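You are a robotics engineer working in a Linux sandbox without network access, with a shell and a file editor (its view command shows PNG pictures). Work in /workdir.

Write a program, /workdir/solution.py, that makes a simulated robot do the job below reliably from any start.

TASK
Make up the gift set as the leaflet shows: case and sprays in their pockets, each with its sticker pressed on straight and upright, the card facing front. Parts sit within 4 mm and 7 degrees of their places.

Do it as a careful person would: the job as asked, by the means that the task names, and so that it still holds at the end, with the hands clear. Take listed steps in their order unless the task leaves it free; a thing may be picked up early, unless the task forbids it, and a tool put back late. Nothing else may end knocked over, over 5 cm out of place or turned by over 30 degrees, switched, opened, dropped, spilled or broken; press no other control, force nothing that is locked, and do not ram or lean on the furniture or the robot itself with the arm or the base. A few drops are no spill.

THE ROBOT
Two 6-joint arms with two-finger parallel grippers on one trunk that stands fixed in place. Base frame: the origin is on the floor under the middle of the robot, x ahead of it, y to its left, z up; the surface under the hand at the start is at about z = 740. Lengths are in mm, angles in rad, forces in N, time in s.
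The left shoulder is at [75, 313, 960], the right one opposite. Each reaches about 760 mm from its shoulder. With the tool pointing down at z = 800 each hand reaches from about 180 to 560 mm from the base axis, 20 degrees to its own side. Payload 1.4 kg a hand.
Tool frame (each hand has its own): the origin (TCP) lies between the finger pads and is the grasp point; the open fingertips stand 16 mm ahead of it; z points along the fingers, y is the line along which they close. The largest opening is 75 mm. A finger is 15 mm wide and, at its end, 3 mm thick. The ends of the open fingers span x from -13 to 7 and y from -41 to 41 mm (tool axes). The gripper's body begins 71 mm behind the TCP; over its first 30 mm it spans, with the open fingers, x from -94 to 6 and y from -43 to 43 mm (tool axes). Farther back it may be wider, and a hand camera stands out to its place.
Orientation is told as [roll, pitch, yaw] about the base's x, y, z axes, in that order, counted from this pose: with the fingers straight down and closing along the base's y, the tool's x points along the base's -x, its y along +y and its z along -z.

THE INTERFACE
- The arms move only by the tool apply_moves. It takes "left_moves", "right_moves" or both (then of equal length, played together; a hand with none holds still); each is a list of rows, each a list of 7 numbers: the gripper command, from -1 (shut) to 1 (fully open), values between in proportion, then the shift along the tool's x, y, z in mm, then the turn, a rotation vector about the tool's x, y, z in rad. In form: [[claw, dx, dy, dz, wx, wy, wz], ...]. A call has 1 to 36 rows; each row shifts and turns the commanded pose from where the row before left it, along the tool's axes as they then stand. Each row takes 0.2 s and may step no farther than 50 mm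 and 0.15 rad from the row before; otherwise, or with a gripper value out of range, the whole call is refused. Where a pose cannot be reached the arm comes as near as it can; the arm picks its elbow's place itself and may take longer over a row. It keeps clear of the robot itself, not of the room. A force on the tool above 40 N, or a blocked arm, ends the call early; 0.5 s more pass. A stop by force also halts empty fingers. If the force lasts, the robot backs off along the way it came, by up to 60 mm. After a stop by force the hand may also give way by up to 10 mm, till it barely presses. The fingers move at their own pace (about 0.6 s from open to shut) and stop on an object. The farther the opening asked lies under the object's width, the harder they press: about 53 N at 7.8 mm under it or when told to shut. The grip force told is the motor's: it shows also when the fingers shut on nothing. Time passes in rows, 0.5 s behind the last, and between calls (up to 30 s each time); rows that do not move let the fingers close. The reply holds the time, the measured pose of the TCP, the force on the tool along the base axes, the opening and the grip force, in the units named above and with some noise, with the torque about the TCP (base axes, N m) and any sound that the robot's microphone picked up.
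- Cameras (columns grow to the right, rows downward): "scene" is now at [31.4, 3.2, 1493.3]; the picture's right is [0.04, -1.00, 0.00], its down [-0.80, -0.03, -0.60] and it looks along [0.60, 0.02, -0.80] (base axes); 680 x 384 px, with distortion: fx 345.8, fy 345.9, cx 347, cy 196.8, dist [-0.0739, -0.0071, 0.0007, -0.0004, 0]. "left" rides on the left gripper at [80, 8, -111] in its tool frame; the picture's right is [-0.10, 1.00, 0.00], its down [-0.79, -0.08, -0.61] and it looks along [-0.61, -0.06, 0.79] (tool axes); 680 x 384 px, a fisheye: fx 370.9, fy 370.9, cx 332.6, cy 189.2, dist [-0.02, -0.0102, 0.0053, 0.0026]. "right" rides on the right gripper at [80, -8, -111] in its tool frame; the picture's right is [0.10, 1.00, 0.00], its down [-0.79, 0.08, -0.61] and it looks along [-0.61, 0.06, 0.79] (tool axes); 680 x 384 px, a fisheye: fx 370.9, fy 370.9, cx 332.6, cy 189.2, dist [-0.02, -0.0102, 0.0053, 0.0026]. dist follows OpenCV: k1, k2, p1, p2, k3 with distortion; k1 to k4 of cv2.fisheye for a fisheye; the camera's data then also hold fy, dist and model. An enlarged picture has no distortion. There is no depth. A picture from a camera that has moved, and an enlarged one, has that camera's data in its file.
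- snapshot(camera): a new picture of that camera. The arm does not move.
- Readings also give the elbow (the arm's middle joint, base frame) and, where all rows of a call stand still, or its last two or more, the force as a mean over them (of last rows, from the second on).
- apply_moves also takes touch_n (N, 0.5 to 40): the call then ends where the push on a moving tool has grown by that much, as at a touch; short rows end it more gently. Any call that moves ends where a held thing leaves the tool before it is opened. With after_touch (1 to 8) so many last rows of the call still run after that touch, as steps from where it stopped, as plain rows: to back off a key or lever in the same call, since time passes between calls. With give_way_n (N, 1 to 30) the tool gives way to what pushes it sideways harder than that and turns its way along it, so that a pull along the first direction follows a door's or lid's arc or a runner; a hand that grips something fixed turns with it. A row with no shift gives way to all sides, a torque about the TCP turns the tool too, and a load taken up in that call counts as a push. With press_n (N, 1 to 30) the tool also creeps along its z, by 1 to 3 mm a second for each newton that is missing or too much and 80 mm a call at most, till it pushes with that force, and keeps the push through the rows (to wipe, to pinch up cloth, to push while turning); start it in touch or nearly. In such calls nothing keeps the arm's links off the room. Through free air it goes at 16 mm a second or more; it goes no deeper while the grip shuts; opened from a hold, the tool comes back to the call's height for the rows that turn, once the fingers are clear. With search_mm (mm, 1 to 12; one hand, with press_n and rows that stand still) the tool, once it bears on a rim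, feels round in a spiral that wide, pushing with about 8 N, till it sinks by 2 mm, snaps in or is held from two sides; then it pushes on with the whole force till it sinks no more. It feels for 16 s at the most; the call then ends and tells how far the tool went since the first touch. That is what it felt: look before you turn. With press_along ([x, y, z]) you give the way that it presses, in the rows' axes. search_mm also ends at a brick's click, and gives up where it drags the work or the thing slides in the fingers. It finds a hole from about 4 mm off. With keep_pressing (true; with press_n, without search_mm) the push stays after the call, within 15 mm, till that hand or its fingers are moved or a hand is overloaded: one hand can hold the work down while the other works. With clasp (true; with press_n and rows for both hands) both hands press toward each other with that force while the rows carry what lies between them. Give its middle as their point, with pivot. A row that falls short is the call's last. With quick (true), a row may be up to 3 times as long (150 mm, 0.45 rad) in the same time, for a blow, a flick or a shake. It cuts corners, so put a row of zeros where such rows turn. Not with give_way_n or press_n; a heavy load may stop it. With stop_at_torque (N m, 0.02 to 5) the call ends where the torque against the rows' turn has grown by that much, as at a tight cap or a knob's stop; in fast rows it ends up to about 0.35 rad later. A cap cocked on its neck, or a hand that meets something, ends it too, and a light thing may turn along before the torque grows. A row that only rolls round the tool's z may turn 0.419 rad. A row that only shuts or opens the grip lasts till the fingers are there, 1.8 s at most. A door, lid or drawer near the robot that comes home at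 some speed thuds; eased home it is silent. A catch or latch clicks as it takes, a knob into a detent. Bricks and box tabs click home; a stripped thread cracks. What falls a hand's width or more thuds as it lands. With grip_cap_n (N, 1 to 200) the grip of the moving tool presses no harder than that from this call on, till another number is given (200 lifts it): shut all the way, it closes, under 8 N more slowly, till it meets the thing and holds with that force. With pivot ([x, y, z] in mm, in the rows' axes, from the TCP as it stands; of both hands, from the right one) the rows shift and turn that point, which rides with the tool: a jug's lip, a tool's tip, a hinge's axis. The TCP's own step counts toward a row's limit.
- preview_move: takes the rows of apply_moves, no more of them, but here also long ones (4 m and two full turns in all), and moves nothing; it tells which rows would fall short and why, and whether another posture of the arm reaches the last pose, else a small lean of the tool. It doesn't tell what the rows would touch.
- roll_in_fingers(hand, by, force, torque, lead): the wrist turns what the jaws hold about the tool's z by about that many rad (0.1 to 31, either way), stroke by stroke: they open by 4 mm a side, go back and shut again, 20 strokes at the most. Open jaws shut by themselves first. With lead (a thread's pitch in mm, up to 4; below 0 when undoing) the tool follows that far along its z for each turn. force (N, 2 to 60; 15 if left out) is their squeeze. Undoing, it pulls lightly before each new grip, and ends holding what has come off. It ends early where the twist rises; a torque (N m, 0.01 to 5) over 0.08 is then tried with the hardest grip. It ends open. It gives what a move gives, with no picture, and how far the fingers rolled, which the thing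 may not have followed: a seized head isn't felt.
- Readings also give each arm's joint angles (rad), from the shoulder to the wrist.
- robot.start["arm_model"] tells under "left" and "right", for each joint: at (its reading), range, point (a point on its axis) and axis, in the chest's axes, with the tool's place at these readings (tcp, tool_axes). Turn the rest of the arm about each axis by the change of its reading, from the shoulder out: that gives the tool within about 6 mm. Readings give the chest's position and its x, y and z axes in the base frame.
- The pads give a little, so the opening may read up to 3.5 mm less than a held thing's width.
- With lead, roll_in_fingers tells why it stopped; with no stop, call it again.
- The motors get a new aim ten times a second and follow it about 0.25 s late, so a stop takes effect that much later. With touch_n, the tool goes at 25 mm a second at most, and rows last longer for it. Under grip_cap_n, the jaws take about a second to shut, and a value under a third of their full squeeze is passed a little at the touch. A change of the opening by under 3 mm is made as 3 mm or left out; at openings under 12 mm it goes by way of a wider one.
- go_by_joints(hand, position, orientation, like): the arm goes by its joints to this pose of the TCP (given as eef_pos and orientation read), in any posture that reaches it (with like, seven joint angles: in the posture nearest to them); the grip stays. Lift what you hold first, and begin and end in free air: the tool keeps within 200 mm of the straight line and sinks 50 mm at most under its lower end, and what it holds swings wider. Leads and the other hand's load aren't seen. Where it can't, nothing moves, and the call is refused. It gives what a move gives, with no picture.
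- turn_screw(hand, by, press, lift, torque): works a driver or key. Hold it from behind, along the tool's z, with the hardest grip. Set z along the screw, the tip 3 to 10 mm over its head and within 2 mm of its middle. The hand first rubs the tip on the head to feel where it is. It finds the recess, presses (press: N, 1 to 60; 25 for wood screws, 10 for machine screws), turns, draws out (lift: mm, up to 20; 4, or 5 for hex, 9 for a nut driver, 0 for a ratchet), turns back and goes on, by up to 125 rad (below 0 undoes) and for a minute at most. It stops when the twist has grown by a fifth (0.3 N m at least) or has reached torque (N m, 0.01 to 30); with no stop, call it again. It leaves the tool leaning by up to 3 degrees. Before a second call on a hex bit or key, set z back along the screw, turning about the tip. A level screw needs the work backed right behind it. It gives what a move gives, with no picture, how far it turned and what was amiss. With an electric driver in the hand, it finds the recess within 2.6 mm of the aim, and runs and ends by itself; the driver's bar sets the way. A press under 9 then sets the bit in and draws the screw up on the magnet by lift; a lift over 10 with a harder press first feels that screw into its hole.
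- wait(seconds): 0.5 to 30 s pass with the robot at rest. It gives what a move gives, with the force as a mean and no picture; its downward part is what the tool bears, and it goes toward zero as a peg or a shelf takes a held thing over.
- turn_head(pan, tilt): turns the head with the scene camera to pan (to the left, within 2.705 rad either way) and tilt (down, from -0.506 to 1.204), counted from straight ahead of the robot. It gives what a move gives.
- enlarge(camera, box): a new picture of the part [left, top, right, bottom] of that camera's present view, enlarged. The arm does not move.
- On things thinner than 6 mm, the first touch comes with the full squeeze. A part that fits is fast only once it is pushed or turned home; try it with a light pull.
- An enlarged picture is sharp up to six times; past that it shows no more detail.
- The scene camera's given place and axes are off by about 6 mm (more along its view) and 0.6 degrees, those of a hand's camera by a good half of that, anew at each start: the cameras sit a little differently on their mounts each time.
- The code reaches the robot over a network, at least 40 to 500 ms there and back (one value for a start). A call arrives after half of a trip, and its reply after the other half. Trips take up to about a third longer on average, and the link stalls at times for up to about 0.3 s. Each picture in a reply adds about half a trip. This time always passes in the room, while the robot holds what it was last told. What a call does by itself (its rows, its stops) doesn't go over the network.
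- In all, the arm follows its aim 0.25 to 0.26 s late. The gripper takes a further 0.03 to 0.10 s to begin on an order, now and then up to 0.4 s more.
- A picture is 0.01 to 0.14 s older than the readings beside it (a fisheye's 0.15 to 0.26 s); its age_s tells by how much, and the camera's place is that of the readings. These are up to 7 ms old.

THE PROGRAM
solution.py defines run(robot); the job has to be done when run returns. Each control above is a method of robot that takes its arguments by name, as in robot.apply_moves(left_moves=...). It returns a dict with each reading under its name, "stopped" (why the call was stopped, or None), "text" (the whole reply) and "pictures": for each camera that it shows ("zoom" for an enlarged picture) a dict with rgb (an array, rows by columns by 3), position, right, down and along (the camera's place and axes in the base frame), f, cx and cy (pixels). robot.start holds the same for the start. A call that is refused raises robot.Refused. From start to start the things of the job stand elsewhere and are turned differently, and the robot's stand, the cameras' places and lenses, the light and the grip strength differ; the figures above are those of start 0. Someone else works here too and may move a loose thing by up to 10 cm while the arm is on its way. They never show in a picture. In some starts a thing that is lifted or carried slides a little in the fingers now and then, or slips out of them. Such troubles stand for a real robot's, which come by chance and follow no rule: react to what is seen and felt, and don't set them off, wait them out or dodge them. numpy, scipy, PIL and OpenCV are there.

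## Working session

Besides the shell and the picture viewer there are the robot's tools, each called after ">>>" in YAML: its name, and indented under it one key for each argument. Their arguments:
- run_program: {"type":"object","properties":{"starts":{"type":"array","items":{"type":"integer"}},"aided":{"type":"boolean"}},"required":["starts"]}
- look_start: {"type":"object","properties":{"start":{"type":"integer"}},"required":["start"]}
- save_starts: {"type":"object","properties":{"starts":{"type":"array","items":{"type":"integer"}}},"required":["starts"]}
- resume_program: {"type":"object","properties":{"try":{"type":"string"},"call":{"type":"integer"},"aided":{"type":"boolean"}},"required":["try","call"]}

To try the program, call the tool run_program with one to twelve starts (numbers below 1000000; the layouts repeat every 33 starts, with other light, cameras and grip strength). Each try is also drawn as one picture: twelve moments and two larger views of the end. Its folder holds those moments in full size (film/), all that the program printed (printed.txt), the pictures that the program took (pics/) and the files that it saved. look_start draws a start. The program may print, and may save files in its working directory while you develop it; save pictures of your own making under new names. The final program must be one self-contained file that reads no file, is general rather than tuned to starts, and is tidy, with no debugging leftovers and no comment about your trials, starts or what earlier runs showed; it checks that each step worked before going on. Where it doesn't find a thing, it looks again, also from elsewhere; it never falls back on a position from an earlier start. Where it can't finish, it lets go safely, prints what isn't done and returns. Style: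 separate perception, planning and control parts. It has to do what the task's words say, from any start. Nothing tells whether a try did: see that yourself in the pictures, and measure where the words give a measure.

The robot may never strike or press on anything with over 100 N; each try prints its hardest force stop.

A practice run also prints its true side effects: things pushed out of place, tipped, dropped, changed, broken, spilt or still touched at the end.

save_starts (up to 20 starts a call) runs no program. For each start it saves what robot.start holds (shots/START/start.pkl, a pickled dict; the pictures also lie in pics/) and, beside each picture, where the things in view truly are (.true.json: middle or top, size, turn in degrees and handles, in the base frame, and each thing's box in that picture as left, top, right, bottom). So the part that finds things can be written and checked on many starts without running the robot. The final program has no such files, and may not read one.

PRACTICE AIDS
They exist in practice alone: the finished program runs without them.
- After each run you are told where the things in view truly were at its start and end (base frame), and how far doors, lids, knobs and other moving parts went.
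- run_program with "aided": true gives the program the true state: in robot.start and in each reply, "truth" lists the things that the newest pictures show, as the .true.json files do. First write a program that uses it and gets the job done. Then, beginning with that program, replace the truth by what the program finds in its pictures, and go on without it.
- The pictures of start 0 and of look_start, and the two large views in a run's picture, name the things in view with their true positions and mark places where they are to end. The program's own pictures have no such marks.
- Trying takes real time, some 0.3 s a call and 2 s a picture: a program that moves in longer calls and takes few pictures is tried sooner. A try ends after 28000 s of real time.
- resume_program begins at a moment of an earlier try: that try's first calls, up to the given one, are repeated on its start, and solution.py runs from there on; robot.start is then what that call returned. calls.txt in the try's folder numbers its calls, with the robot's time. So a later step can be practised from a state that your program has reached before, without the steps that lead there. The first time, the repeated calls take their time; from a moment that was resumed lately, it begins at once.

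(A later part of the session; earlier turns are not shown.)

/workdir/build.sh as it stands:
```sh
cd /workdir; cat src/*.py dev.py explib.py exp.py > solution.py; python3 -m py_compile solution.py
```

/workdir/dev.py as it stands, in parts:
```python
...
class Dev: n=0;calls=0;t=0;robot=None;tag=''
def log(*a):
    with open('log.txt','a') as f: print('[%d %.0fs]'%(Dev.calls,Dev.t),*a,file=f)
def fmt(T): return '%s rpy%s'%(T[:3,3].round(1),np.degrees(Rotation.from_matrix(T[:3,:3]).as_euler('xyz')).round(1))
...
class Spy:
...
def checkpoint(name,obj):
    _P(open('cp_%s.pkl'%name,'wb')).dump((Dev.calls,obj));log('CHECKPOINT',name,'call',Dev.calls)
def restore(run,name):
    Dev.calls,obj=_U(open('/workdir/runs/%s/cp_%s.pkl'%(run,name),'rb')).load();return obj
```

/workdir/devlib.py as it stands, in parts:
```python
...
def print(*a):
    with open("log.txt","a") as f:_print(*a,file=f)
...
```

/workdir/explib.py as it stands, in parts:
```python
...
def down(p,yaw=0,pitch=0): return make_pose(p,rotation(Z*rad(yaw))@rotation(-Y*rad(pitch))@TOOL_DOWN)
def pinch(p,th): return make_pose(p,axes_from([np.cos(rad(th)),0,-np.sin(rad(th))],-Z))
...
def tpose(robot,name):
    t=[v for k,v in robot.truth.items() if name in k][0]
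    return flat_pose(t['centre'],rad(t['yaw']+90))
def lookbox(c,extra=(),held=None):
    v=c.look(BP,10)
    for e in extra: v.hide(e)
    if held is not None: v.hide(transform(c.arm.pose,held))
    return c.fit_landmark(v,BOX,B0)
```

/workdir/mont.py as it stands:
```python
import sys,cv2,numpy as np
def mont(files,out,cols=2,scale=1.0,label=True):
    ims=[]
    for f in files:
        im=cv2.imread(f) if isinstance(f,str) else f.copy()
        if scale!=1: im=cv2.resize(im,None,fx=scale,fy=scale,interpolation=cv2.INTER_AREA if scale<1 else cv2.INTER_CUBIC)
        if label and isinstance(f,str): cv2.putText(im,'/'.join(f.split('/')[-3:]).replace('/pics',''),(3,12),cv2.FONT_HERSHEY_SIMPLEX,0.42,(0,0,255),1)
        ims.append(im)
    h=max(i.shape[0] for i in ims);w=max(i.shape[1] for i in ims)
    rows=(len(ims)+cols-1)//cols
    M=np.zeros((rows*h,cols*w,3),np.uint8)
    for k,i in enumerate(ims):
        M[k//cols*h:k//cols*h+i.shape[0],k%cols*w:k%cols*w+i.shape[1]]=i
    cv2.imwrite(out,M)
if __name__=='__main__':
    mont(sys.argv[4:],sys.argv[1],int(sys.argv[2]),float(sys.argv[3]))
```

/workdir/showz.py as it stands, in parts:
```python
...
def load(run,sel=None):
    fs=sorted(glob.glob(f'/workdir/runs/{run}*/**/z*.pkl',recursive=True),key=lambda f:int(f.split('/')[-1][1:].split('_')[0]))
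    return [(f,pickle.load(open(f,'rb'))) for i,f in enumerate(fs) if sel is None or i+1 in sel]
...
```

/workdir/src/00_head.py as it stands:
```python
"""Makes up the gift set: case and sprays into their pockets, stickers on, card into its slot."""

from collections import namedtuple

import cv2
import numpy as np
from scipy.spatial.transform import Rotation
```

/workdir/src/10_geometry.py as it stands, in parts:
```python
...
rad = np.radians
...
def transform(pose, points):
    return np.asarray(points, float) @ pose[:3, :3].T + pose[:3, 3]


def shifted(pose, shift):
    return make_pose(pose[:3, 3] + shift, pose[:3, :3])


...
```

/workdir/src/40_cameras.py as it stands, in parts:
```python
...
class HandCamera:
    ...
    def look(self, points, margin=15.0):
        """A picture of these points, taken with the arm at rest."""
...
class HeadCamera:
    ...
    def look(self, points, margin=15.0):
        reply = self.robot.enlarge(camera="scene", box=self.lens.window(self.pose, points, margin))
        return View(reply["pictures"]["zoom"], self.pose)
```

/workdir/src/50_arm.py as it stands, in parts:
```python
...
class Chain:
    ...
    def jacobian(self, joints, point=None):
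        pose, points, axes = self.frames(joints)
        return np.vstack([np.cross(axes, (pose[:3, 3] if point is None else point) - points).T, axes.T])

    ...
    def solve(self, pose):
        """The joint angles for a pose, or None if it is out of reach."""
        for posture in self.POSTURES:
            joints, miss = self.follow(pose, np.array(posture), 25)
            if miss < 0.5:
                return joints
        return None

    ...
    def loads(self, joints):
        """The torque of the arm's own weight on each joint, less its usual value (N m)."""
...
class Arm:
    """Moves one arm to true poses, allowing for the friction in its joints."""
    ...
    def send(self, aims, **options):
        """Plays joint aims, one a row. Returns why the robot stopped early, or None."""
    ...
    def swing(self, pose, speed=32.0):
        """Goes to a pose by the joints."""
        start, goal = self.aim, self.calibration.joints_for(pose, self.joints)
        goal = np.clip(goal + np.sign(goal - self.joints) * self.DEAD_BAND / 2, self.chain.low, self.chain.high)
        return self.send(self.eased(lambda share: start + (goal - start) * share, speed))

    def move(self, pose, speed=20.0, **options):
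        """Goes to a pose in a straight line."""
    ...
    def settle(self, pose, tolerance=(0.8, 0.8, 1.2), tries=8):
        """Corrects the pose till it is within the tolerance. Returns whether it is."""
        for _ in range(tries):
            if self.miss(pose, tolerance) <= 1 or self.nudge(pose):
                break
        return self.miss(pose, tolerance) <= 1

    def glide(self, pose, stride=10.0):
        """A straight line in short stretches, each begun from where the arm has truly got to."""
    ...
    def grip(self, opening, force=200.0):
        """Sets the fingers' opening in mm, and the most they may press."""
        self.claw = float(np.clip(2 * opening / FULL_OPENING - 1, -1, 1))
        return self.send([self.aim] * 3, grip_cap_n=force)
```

View /workdir/pics/a.png

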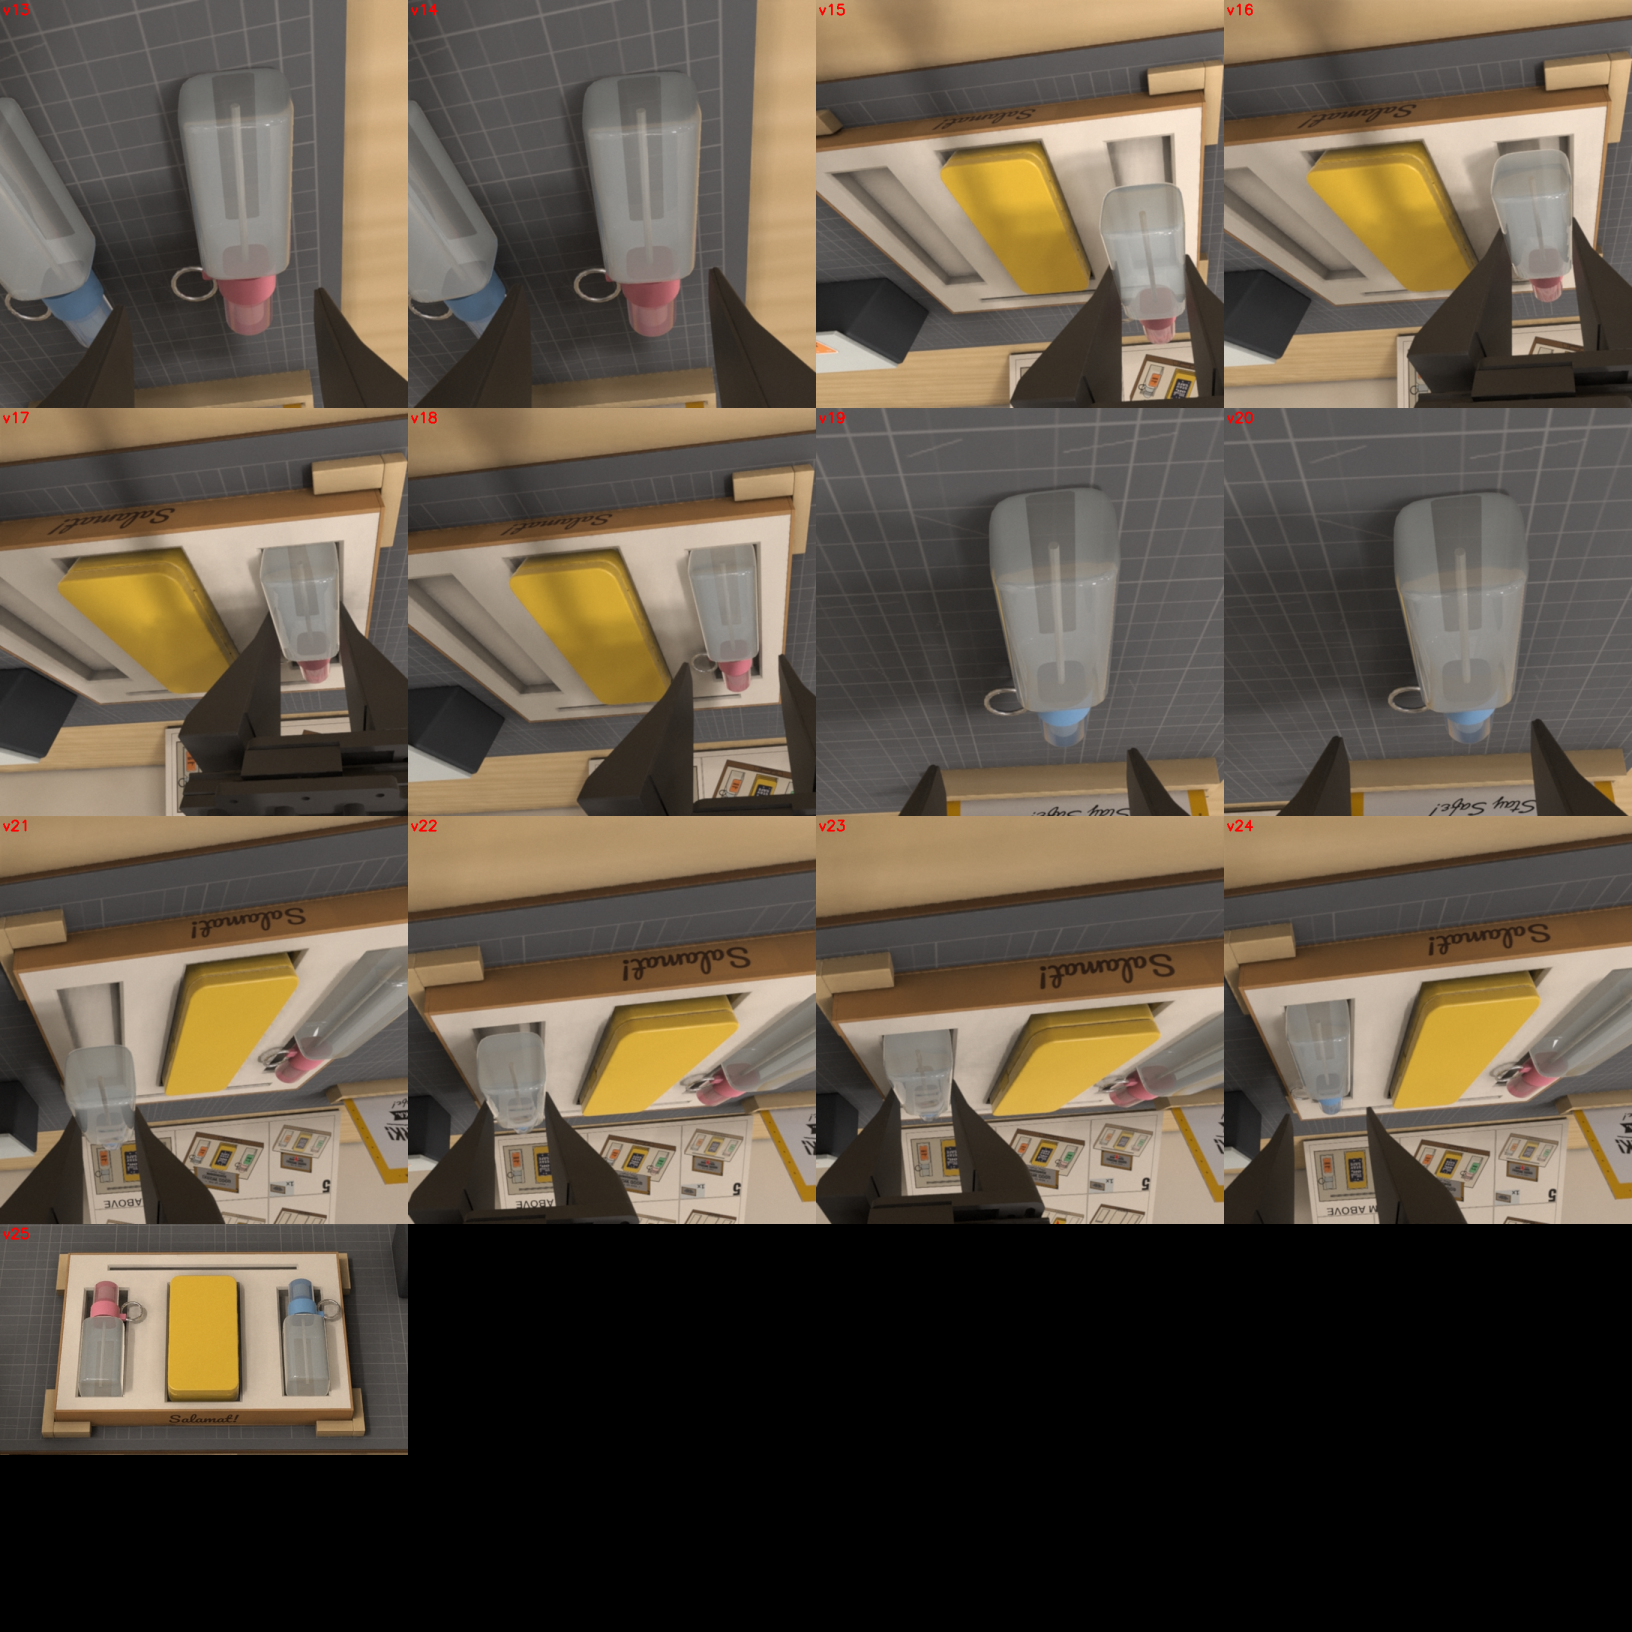

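```bash
cd /workdir
cat >> explib.py <<'E'
def tipat(p,th): P=pinch(p,th);return shifted(P,-P[:3,2]*16)
def near(c,r=35): return c.look(transform(c.arm.pose,[[0,0,30]]),r)
E
cat > exp.py <<'E'
def run(robot):
    robot=Spy(robot);L,R,CL,CR,H,done=restore('011_start9','parts')
    R.grip(20)
    R.swing(tipat([440,-200,900],30))
    for p in ([440,-80,880],[450,0,850],[470,-100,860]):
        R.swing(tipat(p,30));lookbox(CR,done)
    S=np.array([520,-320,814.3]);th=25
    R.swing(tipat(S+[-25,0,20],th));R.move(tipat(S+[-12,0,0],th));R.settle(tipat(S+[-12,0,0],th));near(CR)
    R.glide(tipat(S+[11,0,0],th),8);R.settle(tipat(S+[11,0,0],th));near(CR);H.look([S+[20,0,0]],50)
    checkpoint('atsticker',(L,R,CL,CR,H,done))
    R.grip(0);log(R.gap,R.force);near(CR)
    for d in ([12,0,4],[14,0,10],[18,0,18],[24,0,28],[30,0,40],[30,0,60]):
        R.move(tipat(S+d,th),speed=4);log(R.force,fmt(tpose(robot,'green')));near(CR,45)
    H.look([S+[40,0,50]],50)
    checkpoint('peeled',(L,R,CL,CR,H,done))
E
sh build.sh
```

```text
(no output)
```

>>> resume_program:
  try: "011_start9"
  call: 124
  aided: true

```text
start 9: the program ran to its end; ended at 190 s after 41 calls; force stops 0; side effects: gift sticker green is still touched; picture: runs/012_start9/film.png
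truly, at the start (base frame, mm): yellow mask case middle [490.0, 192.0, 759.0], turned -88.0 degrees; pink pocket spray middle [499.0, 347.0, 765.0], turned -95.0 degrees; blue pocket spray middle [496.0, 269.0, 765.0], turned -86.0 degrees; navy sticker middle [556.0, -260.0, 814.0], turned -90.0 degrees; green sticker middle [543.0, -320.0, 814.0], turned -90.0 degrees; orange sticker middle [543.0, -200.0, 814.0], turned -90.0 degrees; yellow greeting card middle [628.0, 290.0, 811.0], turned -90.0 degrees; pen pot middle [-15.0, 630.0, 799.0], turned 180.0 degrees; sticker peel block middle [572.0, -260.0, 781.0], turned -90.0 degrees
truly, at the end (base frame, mm): yellow mask case middle [489.0, 5.0, 774.0], turned -90.0 degrees; pink pocket spray middle [487.0, 79.0, 777.0], turned -90.0 degrees; blue pocket spray middle [489.0, -85.0, 777.0], turned -90.0 degrees; navy sticker middle [556.0, -260.0, 814.0], turned -90.0 degrees; green sticker middle [560.0, -322.0, 868.0], turned -91.0 degrees; orange sticker middle [543.0, -200.0, 814.0], turned -90.0 degrees; yellow greeting card middle [627.0, 290.0, 811.0], turned -90.0 degrees; sticker peel block middle [572.0, -260.0, 781.0], turned -90.0 degrees; gift box middle [500.0, 5.0, 760.0], turned -90.0 degrees; gift set board middle [545.0, 5.0, 753.0], turned -90.0 degrees; pen pot middle [-15.0, 630.0, 799.0], turned 180.0 degrees
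```

```bash
cd /workdir; cat runs/012_start9/log.txt | grep -v "view " ; python3 showf.py 012 4 0.6 v3-20
```

```text
[128 158s]  fit 1 fit_landmark v [1] sup 0.91 seen 0.68 d [-1.1  0.5  2.6] [ 0.4 -0.4 -0.5]deg -> [498.9   5.5 774.6] rpy[ 0.4 -0.4 -0.5]
[130 160s]  fit 2 fit_landmark v [2] sup 0.96 seen 0.63 d [-0.1  0.7  0.4] [ 0.3 -0.1 -0. ]deg -> [499.9   5.7 772.4] rpy[ 0.3 -0.1 -0. ]
[132 162s]  fit 3 fit_landmark v [3] sup 0.95 seen 0.55 d [-1.6  1.1  0.8] [ 0.1 -0.  -0.2]deg -> [498.4   6.1 772.8] rpy[ 0.1 -0.  -0.2]
[150 178s] CHECKPOINT atsticker call 150
[151 180s] 0.0 [-0.6 -0.1  0. ]
[153 182s] [-0.7 -0.4 -0.5] [ 543. -321.  818.] rpy[0. 0. 0.]
[155 183s] [-0.7 -0.5 -3.3] [ 545. -321.  822.] rpy[0. 0. 0.]
[157 184s] [-1.5 -0.2 -3.5] [ 548. -320.  828.] rpy[0. 0. 0.]
[159 185s] [-0.7 -1.  -4.7] [ 554. -321.  838.] rpy[ 0.  0. -1.]
[161 186s] [ 0.3  0.8 -3.4] [ 560. -318.  849.] rpy[0. 0. 0.]
[163 189s] [-0.3  1.1 -3.5] [ 560. -322.  868.] rpy[0. 0. 0.]
[165 189s] CHECKPOINT peeled call 165
```

View /workdir/pics/a.png

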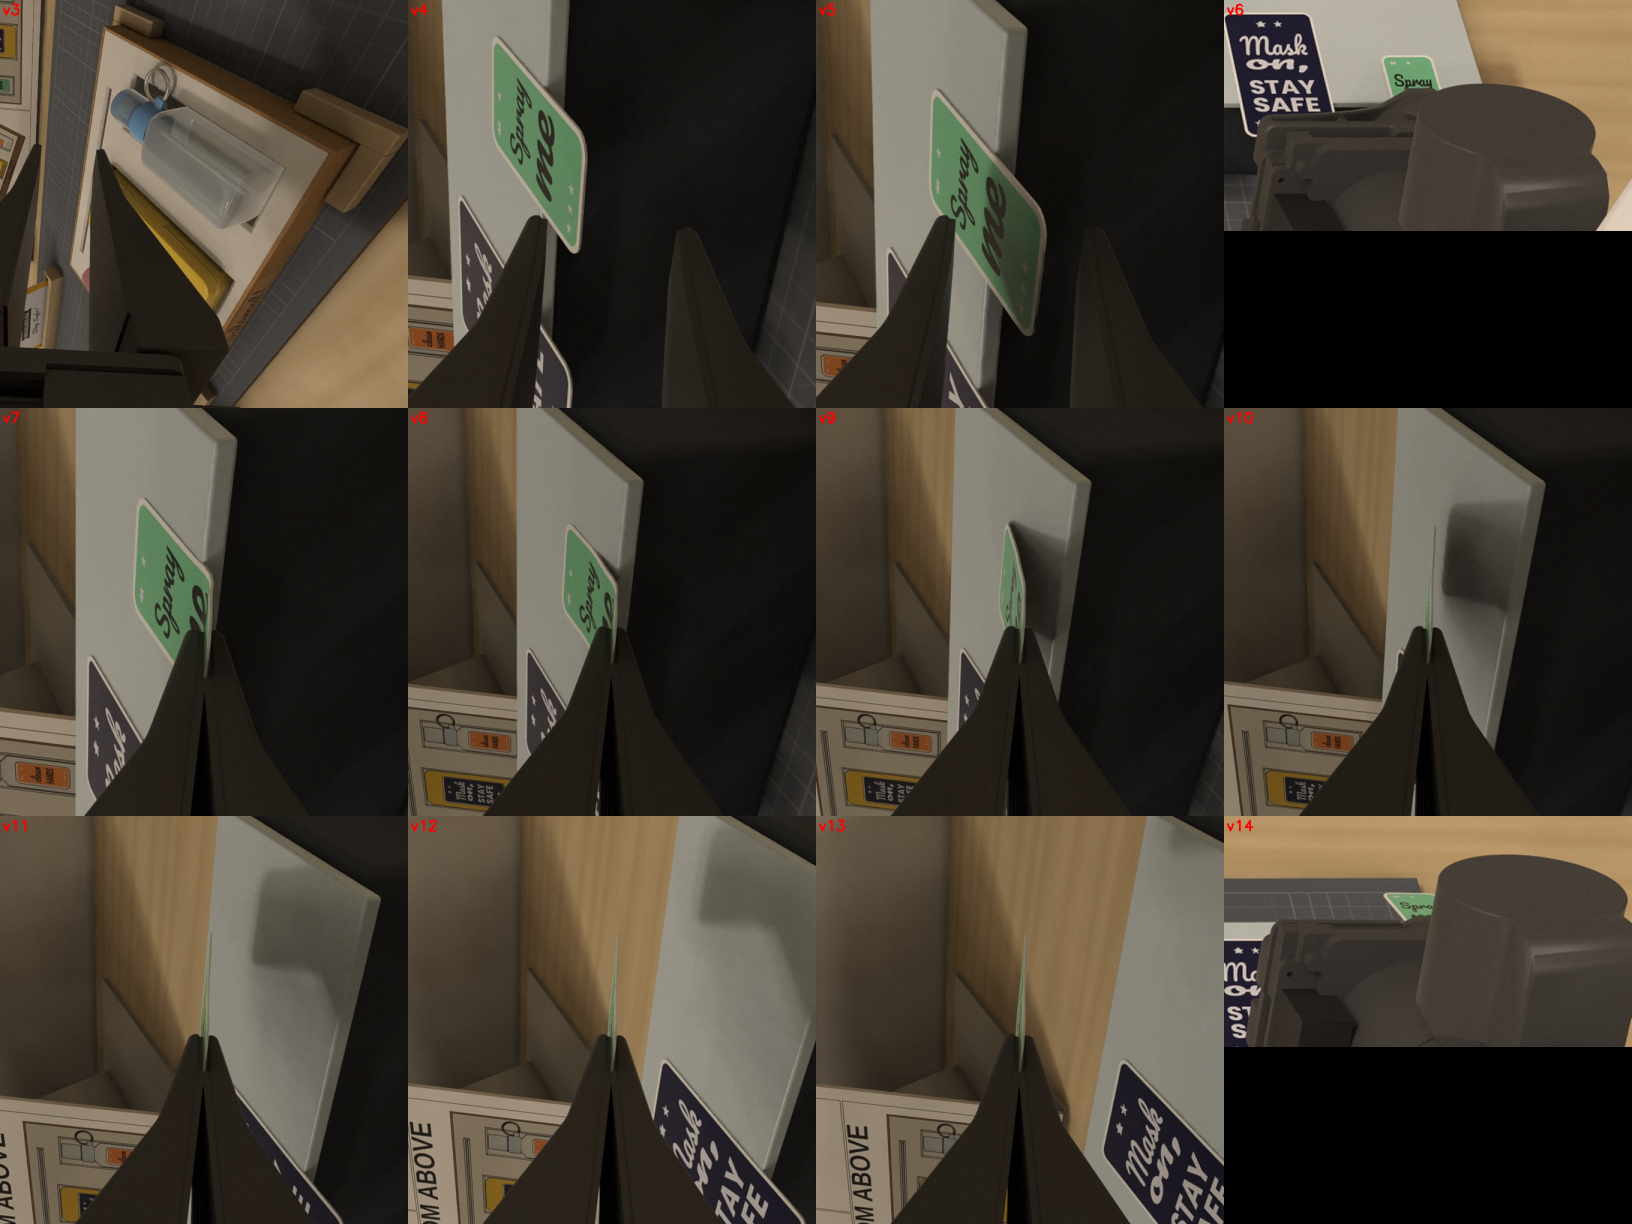

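```bash
cd /workdir; cat > exp.py <<'E'
def run(robot):
    robot=Spy(robot);L,R,CL,CR,H,done=restore('012_start9','peeled')
    F=np.array([490,87,794.]);free=35
    def at(a,th=25,up=0): return tipat(F+[-free*np.cos(rad(a)),0,free*np.sin(rad(a))+up],th)
    L.grip(0);L.swing(down([480,200,900],-90,20));L.move(down([480,130,850],-90,20))
    R.swing(at(25,up=50));lookbox(CR,done);R.move(at(25,up=14));R.settle(at(25,up=10));lookbox(CR,done);R.settle(at(25,up=8))
    def obs(): near(CR,35);CL.look([F+[-25,0,8]],35);t=robot.truth['green sticker'];log(t['centre'],t['yaw'],t['tilt'],'tip',transform(R.pose,[0,0,16]),R.force,R.gap)
    obs();checkpoint('over',(L,R,CL,CR,H,done))
    for a in (25,16,8,4):
        R.glide(at(a),4);R.settle(at(a),tries=3);obs()
    checkpoint('laid',(L,R,CL,CR,H,done))
    R.grip(6);obs()
    for d in (6,12,20,30):
        R.move(shifted(at(4),[-d,0,0]),speed=3);obs()
E
sh build.sh
```

```text
(no output)
```

>>> resume_program:
  try: "012_start9"
  call: 165
  aided: true

```text
start 9: the program ran to its end; ended at 241 s after 66 calls; force stops 0; side effects: none; picture: runs/013_start9/film.png
truly, at the start (base frame, mm): yellow mask case middle [490.0, 192.0, 759.0], turned -88.0 degrees; pink pocket spray middle [499.0, 347.0, 765.0], turned -95.0 degrees; blue pocket spray middle [496.0, 269.0, 765.0], turned -86.0 degrees; navy sticker middle [556.0, -260.0, 814.0], turned -90.0 degrees; green sticker middle [543.0, -320.0, 814.0], turned -90.0 degrees; orange sticker middle [543.0, -200.0, 814.0], turned -90.0 degrees; yellow greeting card middle [628.0, 290.0, 811.0], turned -90.0 degrees; pen pot middle [-15.0, 630.0, 799.0], turned 180.0 degrees; sticker peel block middle [572.0, -260.0, 781.0], turned -90.0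 degrees
truly, at the end (base frame, mm): yellow mask case middle [488.0, 5.0, 774.0], turned -90.0 degrees; pink pocket spray middle [487.0, 80.0, 777.0], turned -90.0 degrees; blue pocket spray middle [489.0, -85.0, 777.0], turned -90.0 degrees; navy sticker middle [556.0, -260.0, 814.0], turned -90.0 degrees; green sticker middle [462.0, 85.0, 797.0], turned -89.0 degrees; orange sticker middle [543.0, -200.0, 814.0], turned -90.0 degrees; yellow greeting card middle [627.0, 290.0, 811.0], turned -90.0 degrees; gift box middle [500.0, 5.0, 760.0], turned -90.0 degrees; gift set board middle [545.0, 5.0, 753.0], turned -90.0 degrees; gift set leaflet middle [817.0, 76.0, 873.0], turned -89.0 degrees; sticker peel block middle [572.0, -260.0, 781.0], turned -90.0 degrees
```

```bash
cd /workdir; cat runs/013_start9/log.txt | grep -v "view " ; python3 showf.py 013 5 0.5 v3-22
```

```text
[171 201s]  fit 1 fit_landmark v [1] sup 0.86 seen 0.43 d [-1.   2.3 -0.4] [ 0.5  0.  -0. ]deg -> [499.    7.3 771.6] rpy[ 0.5  0.  -0. ]
[182 210s]  fit 2 fit_landmark v [2] sup 0.84 seen 0.41 d [-0.6  0.2  0.3] [ 0.2  0.  -0.2]deg -> [499.4   5.2 772.3] rpy[ 0.2  0.  -0.2]
[193 218s] [467.0, 84.0, 811.0] -90.0 26 tip [457.65  86.75 816.43] [1.  0.8 0.4] 0.0
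[193 218s] CHECKPOINT over call 193
[198 221s] [468.0, 84.0, 803.0] -91.0 22 tip [457.91  86.4  807.55] [-0.4  0.1  0.9] 0.0
[202 224s] [467.0, 85.0, 801.0] -90.0 15 tip [456.33  87.27 802.89] [-0.5 -1.2  1.9] 0.0
[207 227s] [467.0, 84.0, 799.0] -91.0 3 tip [455.38  87.06 799.61] [-0.4 -1.6  3.1] 0.0
[213 231s] [467.0, 85.0, 798.0] -90.0 1 tip [455.4   87.98 797.93] [0.6 0.9 2.8] 0.0
[213 231s] CHECKPOINT laid call 213
[216 233s] [467.0, 86.0, 799.0] -91.0 1 tip [456.47  88.98 800.15] [ 0.  -0.7  2.1] 5.9
[220 235s] [465.0, 85.0, 798.0] -90.0 10 tip [453.53  88.24 800.52] [ 3.9  5.5 -0.9] 5.7
[224 237s] [461.0, 84.0, 798.0] -89.0 5 tip [443.24  88.08 799.91] [4.7 5.1 0.2] 5.7
[228 238s] [462.0, 85.0, 797.0] -89.0 6 tip [427.02  84.54 791.12] [0.6 1.2 0.7] 5.9
[231 240s] [462.0, 85.0, 797.0] -89.0 6 tip [423.44  86.37 790.06] [ 0.6 -1.1  0.1] 5.9
```

View /workdir/pics/a.png

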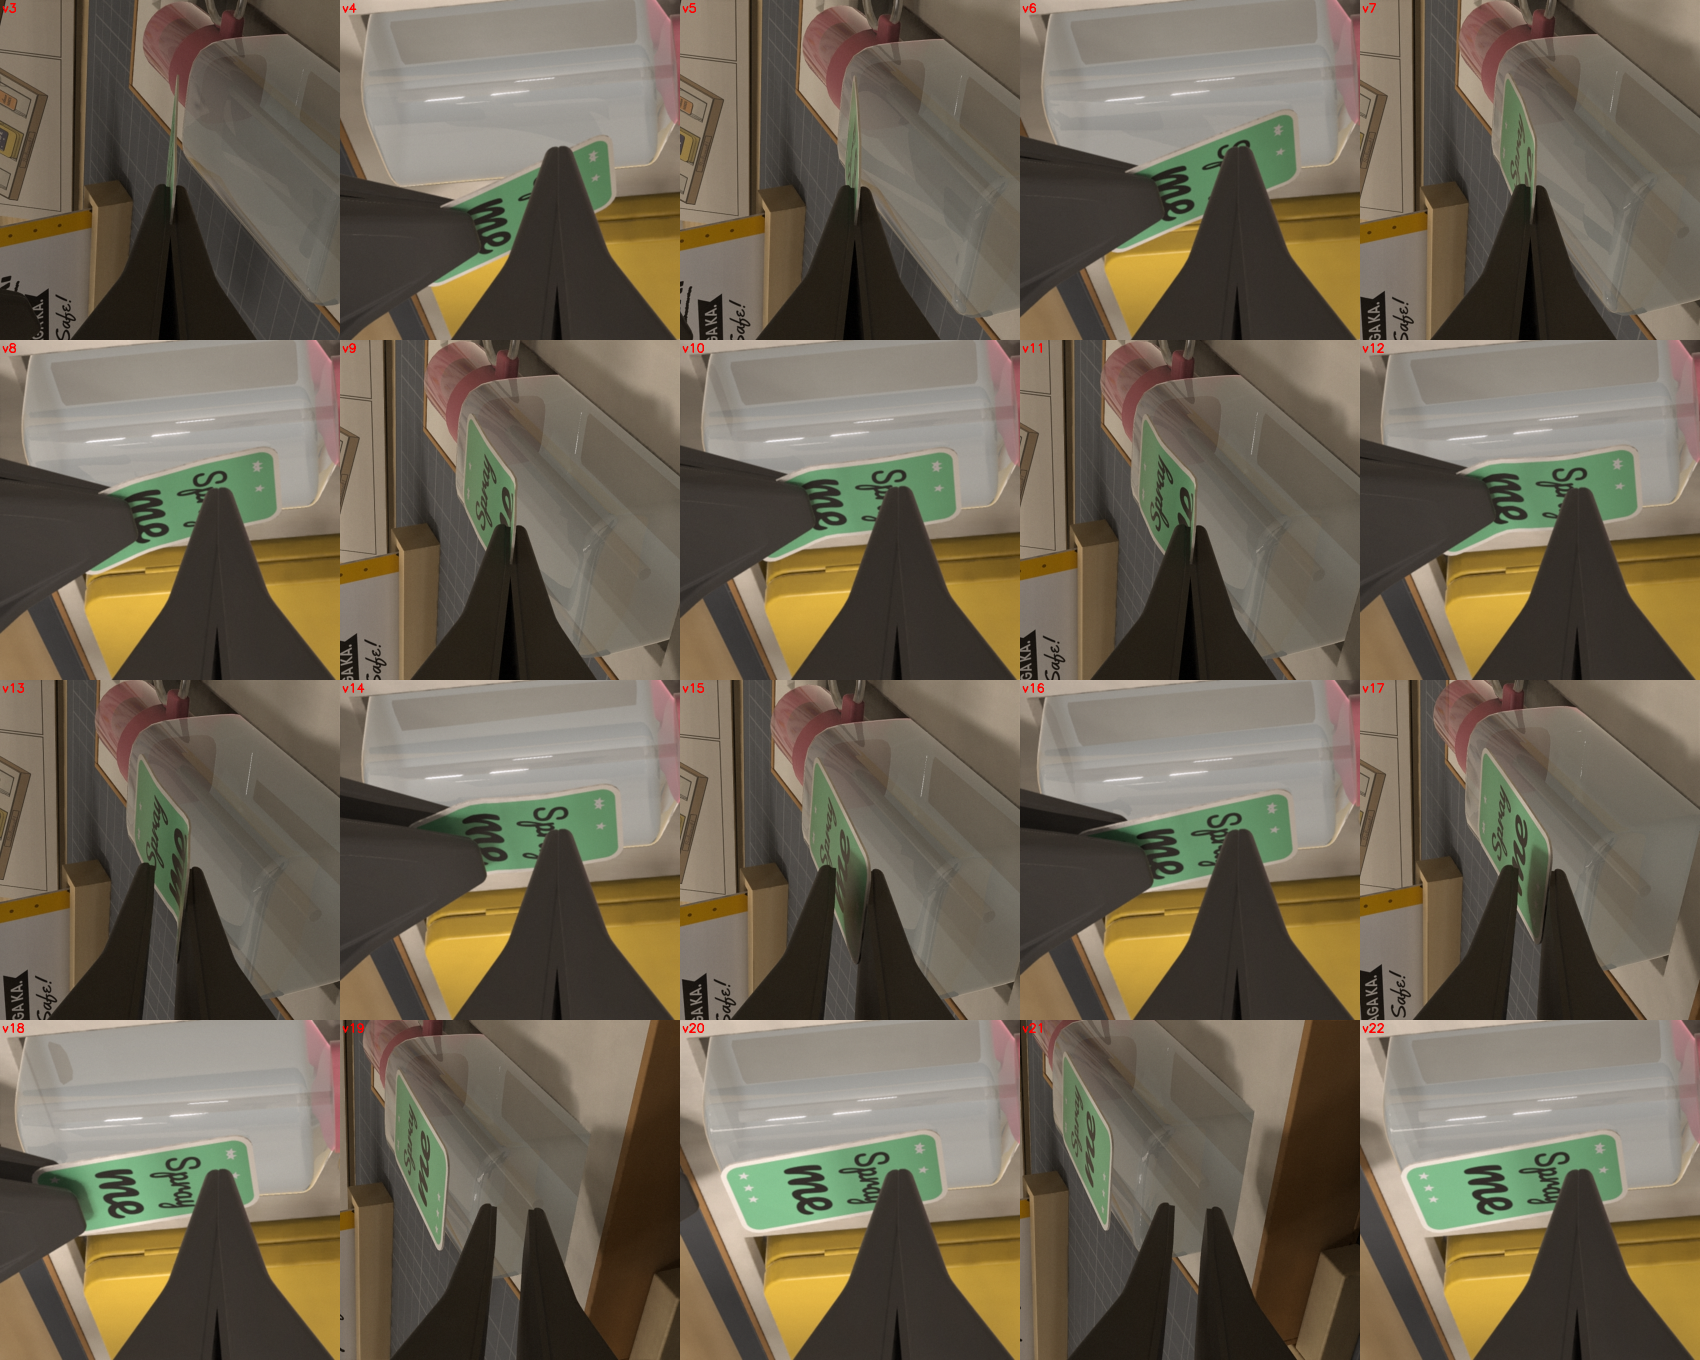

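```bash
cd /workdir
cat >> dev.py <<'E'
_send=Arm.send
def _send2(s,aims,**o):
    j0,a0=s.joints.copy(),s.aim.copy();r=_send(s,aims,**o);l=Dev.robot.last
    with open('sends.pkl','ab') as f: pickle.dump(dict(call=Dev.calls,side=s.side,a0=a0,j0=j0,aims=np.array(aims),j=s.joints.copy(),F=s.force,T=np.array(l[s.side+'_ft_torque']),J=s.chain.jacobian(s.joints),o=o,stop=r,loads=s.chain.loads(s.joints),by=sys._getframe(1).f_code.co_name),f)
    return r
Arm.send=_send2
E
cat >> explib.py <<'E'
def presser(p,yaw,pitch):
    P=down(p,yaw,pitch);return shifted(P,-P[:3,:3]@[5,0,16])
E
cat > exp.py <<'E'
def run(robot):
    robot=Spy(robot);L,R,CL,CR,H,done=restore('013_start9','laid')
    F=np.array([490,87,794.]);free=35
    def at(a,th=25,up=0): return tipat(F+[-free*np.cos(rad(a)),0,free*np.sin(rad(a))+up],th)
    def obs(): near(CR,40);CL.look([F+[-25,0,8]],35);t=robot.truth['green sticker'];log(t['centre'],t['yaw'],t['tilt'],'tip',transform(R.pose,[0,0,16]),R.force,R.gap,'L',transform(L.pose,[5,0,16]),L.force)
    P=lambda x,z: presser([x,85,794+z],-90,20)
    L.move(P(478,25));lookbox(CL,done);L.move(P(478,10));L.settle(P(478,6));obs()
    L.glide(P(478,-2),4);obs()
    for k in range(3):
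        L.send([L.aim+np.linalg.solve(L.chain.jacobian(L.joints),[0,0,-2.5,0,0,0])]);obs()
    R.grip(6);obs()
    for d in (6,12,20,30):
        R.move(shifted(at(4),[-d,0,2]),speed=3);obs()
    R.move(shifted(at(4),[-60,0,30]))
    L.move(P(478,10));obs()
    checkpoint('pinned',(L,R,CL,CR,H,done))
E
sh build.sh
```

```text
(no output)
```

>>> resume_program:
  try: "013_start9"
  call: 213
  aided: true

```text
start 9: the program ran to its end; ended at 260 s after 47 calls; force stops 0; side effects: none; picture: runs/014_start9/film.png
truly, at the start (base frame, mm): yellow mask case middle [490.0, 192.0, 759.0], turned -88.0 degrees; pink pocket spray middle [499.0, 347.0, 765.0], turned -95.0 degrees; blue pocket spray middle [496.0, 269.0, 765.0], turned -86.0 degrees; navy sticker middle [556.0, -260.0, 814.0], turned -90.0 degrees; green sticker middle [543.0, -320.0, 814.0], turned -90.0 degrees; orange sticker middle [543.0, -200.0, 814.0], turned -90.0 degrees; yellow greeting card middle [628.0, 290.0, 811.0], turned -90.0 degrees; pen pot middle [-15.0, 630.0, 799.0], turned 180.0 degrees; sticker peel block middle [572.0, -260.0, 781.0], turned -90.0 degrees
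truly, at the end (base frame, mm): yellow mask case middle [489.0, 5.0, 774.0], turned -90.0 degrees; pink pocket spray middle [487.0, 80.0, 777.0], turned -90.0 degrees; blue pocket spray middle [489.0, -85.0, 777.0], turned -90.0 degrees; navy sticker middle [556.0, -260.0, 814.0], turned -90.0 degrees; green sticker middle [466.0, 85.0, 794.0], turned -90.0 degrees; orange sticker middle [543.0, -200.0, 814.0], turned -90.0 degrees; yellow greeting card middle [626.0, 290.0, 811.0], turned -90.0 degrees; gift box middle [500.0, 5.0, 760.0], turned -90.0 degrees; gift set board middle [545.0, 5.0, 753.0], turned -90.0 degrees; gift set leaflet middle [817.0, 76.0, 873.0], turned -89.0 degrees; sticker peel block middle [572.0, -260.0, 781.0], turned -90.0 degrees
```

```bash
cd /workdir; cat runs/014_start9/log.txt | grep -v "view " ; python3 showf.py 014 5 0.5 v2,3,4,10,11,12,14,15,16,17,18,19,20,22,23
```

```text
[216 233s]  fit 1 fit_landmark v [1] sup 0.77 seen 0.85 d [-1.  -1.  -0.5] [-0.4 -0.1 -0.1]deg -> [499.    4.  771.5] rpy[-0.4 -0.1 -0.1]
[224 238s] [466.0, 85.0, 798.0] -90.0 5 tip [455.16  88.   797.37] [0.6 0.9 2.8] 0.0 L [476.7   85.33 799.92] [-5.1  2.4 -0.6]
[229 242s] [466.0, 85.0, 798.0] -90.0 5 tip [455.13  88.03 797.37] [0.6 0.9 2.8] 0.0 L [476.84  84.82 795.05] [ 5.7 -2.1  5.4]
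[232 244s] [466.0, 85.0, 798.0] -90.0 5 tip [455.13  88.03 797.37] [0.6 0.9 2.8] 0.0 L [476.95  84.78 794.93] [ 1.1 -0.9  3.8]
[235 245s] [466.0, 85.0, 798.0] -90.0 5 tip [455.13  88.03 797.37] [0.6 0.9 2.8] 0.0 L [476.97  84.73 794.85] [ 2.3 -0.9  5.8]
[239 247s] [466.0, 85.0, 798.0] -90.0 5 tip [455.13  88.03 797.37] [0.6 0.9 2.8] 0.0 L [476.11  85.09 794.3 ] [ 3.8 -1.4  7.4]
[242 249s] [467.0, 85.0, 799.0] -90.0 5 tip [455.7   87.98 798.78] [0.8 0.8 2.7] 5.7 L [476.31  84.84 794.36] [ 3.8 -1.4  7.4]
[245 251s] [466.0, 85.0, 798.0] -90.0 5 tip [453.32  88.11 800.74] [ 4.2  3.7 -2.2] 5.7 L [476.32  84.6  794.29] [ 3.8 -1.4  7.4]
[248 253s] [466.0, 85.0, 796.0] -90.0 5 tip [442.33  87.76 800.27] [ 3.2  4.6 -1.2] 5.7 L [476.22  84.48 794.26] [ 3.8 -1.4  7.4]
[251 254s] [466.0, 85.0, 796.0] -90.0 5 tip [430.55  86.26 795.48] [1.  2.9 0.1] 5.9 L [476.24  84.34 794.23] [ 3.8 -1.4  7.4]
[255 256s] [466.0, 85.0, 796.0] -90.0 5 tip [421.71  83.34 788.43] [ 1.7  0.8 -4.4] 5.9 L [476.31  84.29 794.27] [ 3.8 -1.4  7.4]
[260 259s] [466.0, 85.0, 794.0] -90.0 0 tip [395.12  88.15 825.51] [ 1.9  2.  -2.9] 5.9 L [479.01  85.08 798.  ] [-3.3  0.3 -0.8]
[260 259s] CHECKPOINT pinned call 260
```

View /workdir/pics/a.png

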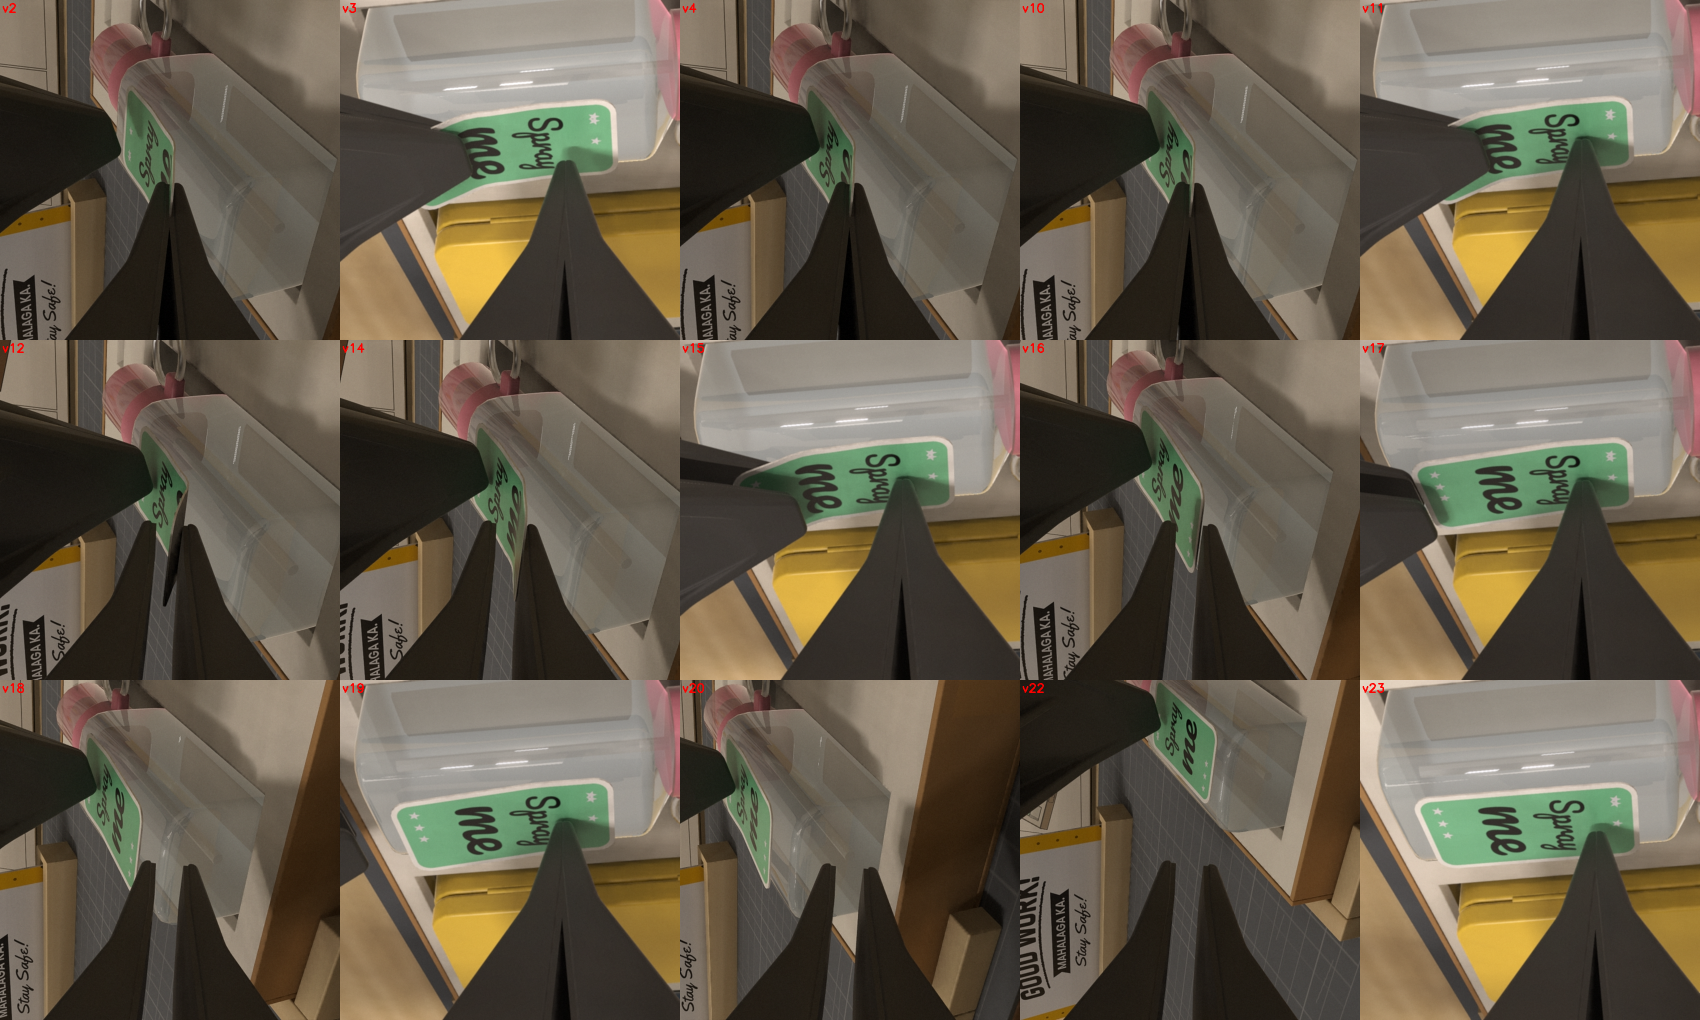

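```bash
cd /workdir; cat > sends.py <<'E'
import pickle,glob,numpy as np
np.set_printoptions(precision=2,suppress=True,linewidth=200)
def sends(r):
    o=[]
    for fn in sorted(glob.glob(f'/workdir/runs/{r}*/sends.pkl')):
        f=open(fn,'rb')
        while True:
            try: d=pickle.load(f);d['run']=fn;o.append(d)
            except EOFError: break
    return o
E
python3 - <<'E'
from sends import *
S=sends('014')
for d in S:
    tau=d['J'].T@np.r_[d['F']/1000,d['T']]
    print(d['call'],d['side'][0],d['by'],(d['aims'][-1]-d['j'])*1000,tau,(d['j']-d['j0'])*1000)
E
cat start0/pics/000_left.json | head -50; ls runs/014_start9; cat runs/014_start9/calls.txt | tail -5
```

```text
214 l move [  2.86   6.32   7.17 -17.93   2.17   9.54] [-0.26  1.04  2.12  1.59  0.13  0.16] [ 88.02  77.3  -69.51 -41.18   7.47 104.29]
217 l move [  1.38   4.57  26.17 -19.73  -2.31   3.9 ] [-0.92 -1.21 -1.47 -0.79  0.34 -0.14] [  0.57  17.57  27.55 -61.22 -13.52  -4.06]
218 l nudge [  1.36   0.74  17.39 -15.17   6.34   4.97] [-0.12 -0.98 -0.8  -0.26 -0.07  0.  ] [ -2.43   3.83  27.99 -16.65   4.58  -0.69]
219 l nudge [ 1.27  3.07 -3.96  4.1   6.55  4.49] [ 0.15  0.89  1.69  1.16 -0.08  0.22] [-2.48 -2.33  3.39 -2.75  0.89  0.16]
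220 l nudge [ -1.18   3.79 -10.08   5.33   4.99   2.4 ] [ 0.36  0.81  1.5   1.   -0.17  0.13] [  0.01  -0.72 -11.13  14.14   2.09   2.14]
221 l nudge [ -1.54   3.64 -10.48   1.89  -3.68   1.48] [0.07 1.09 1.99 1.4  0.05 0.24] [-0.64  0.16 -3.07 -1.11  0.95  0.76]
225 l move [-2.46  9.7  -1.48  2.08 -3.49  1.01] [-0.14 -0.2   0.28  0.39  0.03  0.06] [  0.29   3.65  -0.7  -11.24   2.88  -0.32]
226 l move [-2.02 12.98  3.59 -2.44 -0.33  1.11] [ 0.14 -1.15 -1.76 -1.09 -0.09 -0.16] [-1.23  3.26  5.96 -5.85 -4.04 -0.55]
227 l move [ -3.13  20.87   6.09 -10.86  -0.63   0.23] [-0.36 -3.21 -3.25 -1.46  0.06 -0.2 ] [ 0.23 -1.12  7.48 -6.45  0.03  0.24]
230 l run [ -2.93  23.98   9.26 -17.23  -0.6    0.44] [ 0.12 -1.86 -1.36 -0.34 -0.04 -0.02] [-0.07  1.98 -1.15 -2.74  1.73 -0.57]
233 l run [ -2.83  27.62  11.9  -23.55  -0.59   0.55] [-0.15 -2.85 -2.17 -0.58  0.02 -0.04] [ 0.11  1.8  -0.26 -3.35  2.08 -0.61]
236 l run [ -3.02  31.03  16.22 -31.19  -0.61   0.34] [-0.25 -3.81 -3.1  -1.   -0.01 -0.11] [ 0.39  1.79 -0.92 -2.64  2.5  -0.4 ]
240 r grip [  4.98  23.2    4.25  18.66 -28.36   7.55] [-0.05 -1.45 -1.01 -0.32  0.24 -0.18] [ -1.03  -2.25   3.44 -18.38   7.98 -10.4 ]
243 r move [ 11.5   -3.35   9.6   39.08 -20.95  23.02] [-0.19  0.33 -0.91 -0.44 -0.73 -0.02] [ 4.9  -7.84  1.47 18.55  5.91 16.02]
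246 r move [  9.81   1.79   4.56  49.64 -16.62  25.07] [ 0.43 -0.25 -1.32 -0.6  -0.7  -0.01] [ 19.76 -15.67  27.25  10.39  13.2   21.26]
249 r move [ 4.56  3.74  8.22 13.18 -7.15 13.54] [ 0.6  -0.53 -0.96 -0.42 -0.31 -0.01] [18.89 -4.61  7.54 52.94  7.91 32.35]
252 r move [ 5.41 -4.99 -3.54 -0.12 10.84  6.01] [-0.29  1.87  0.7   0.16 -0.67  0.12] [ 12.35  -1.72  31.79 -14.39   6.2   26.05]
256 r move [  5.09 -10.65  -1.35  10.07  14.48  10.65] [-0.04  1.02  0.01 -0.13 -0.61  0.05] [  59.87 -107.     34.78  113.92   55.35   71.8 ]
257 l move [ -3.39 -22.11  -8.89   0.4    3.77  -0.71] [ 0.55  0.82  1.22  0.78 -0.22  0.18] [ -0.27   2.43 -14.67   7.72  10.51  -0.83]
{"position": [157.7, 497.2, 1109.3], "right": [0.0918, 0.9957, 0.0132], "down": [0.784, -0.0804, 0.6155], "along": [0.614, -0.0462, -0.7879], "f": 370.9, "cx": 332.6, "cy": 189.2, "fy": 370.9, "dist": [-0.02, -0.0102, 0.0053, 0.0026], "model": "fisheye", "age_s": 0.245}calls.txt
cp_pinned.pkl
f001.pkl
film
film.png
log.txt
pics
printed.txt
sends.pkl
solution.py
v001.pkl
v001.png
v002.pkl
v002.png
v003.pkl
v003.png
v004.pkl
v004.png
v005.pkl
v005.png
v006.pkl
v006.png
v007.pkl
v007.png
v008.pkl
v008.png
v009.pkl
v009.png
v010.pkl
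v010.png
v011.pkl
v011.png
v012.pkl
v012.png
v013.pkl
v013.png
v014.pkl
v014.png
v015.pkl
v015.png
v016.pkl
v016.png
v017.pkl
v017.png
v018.pkl
v018.png
v019.pkl
v019.png
v020.pkl
v020.png
v021.pkl
v021.png
v022.pkl
v022.png
v023.pkl
v023.png
256 258.0 s apply_moves
257 259.1 s apply_moves
258 259.3 s enlarge
259 259.6 s enlarge
260 259.9 s enlarge
```

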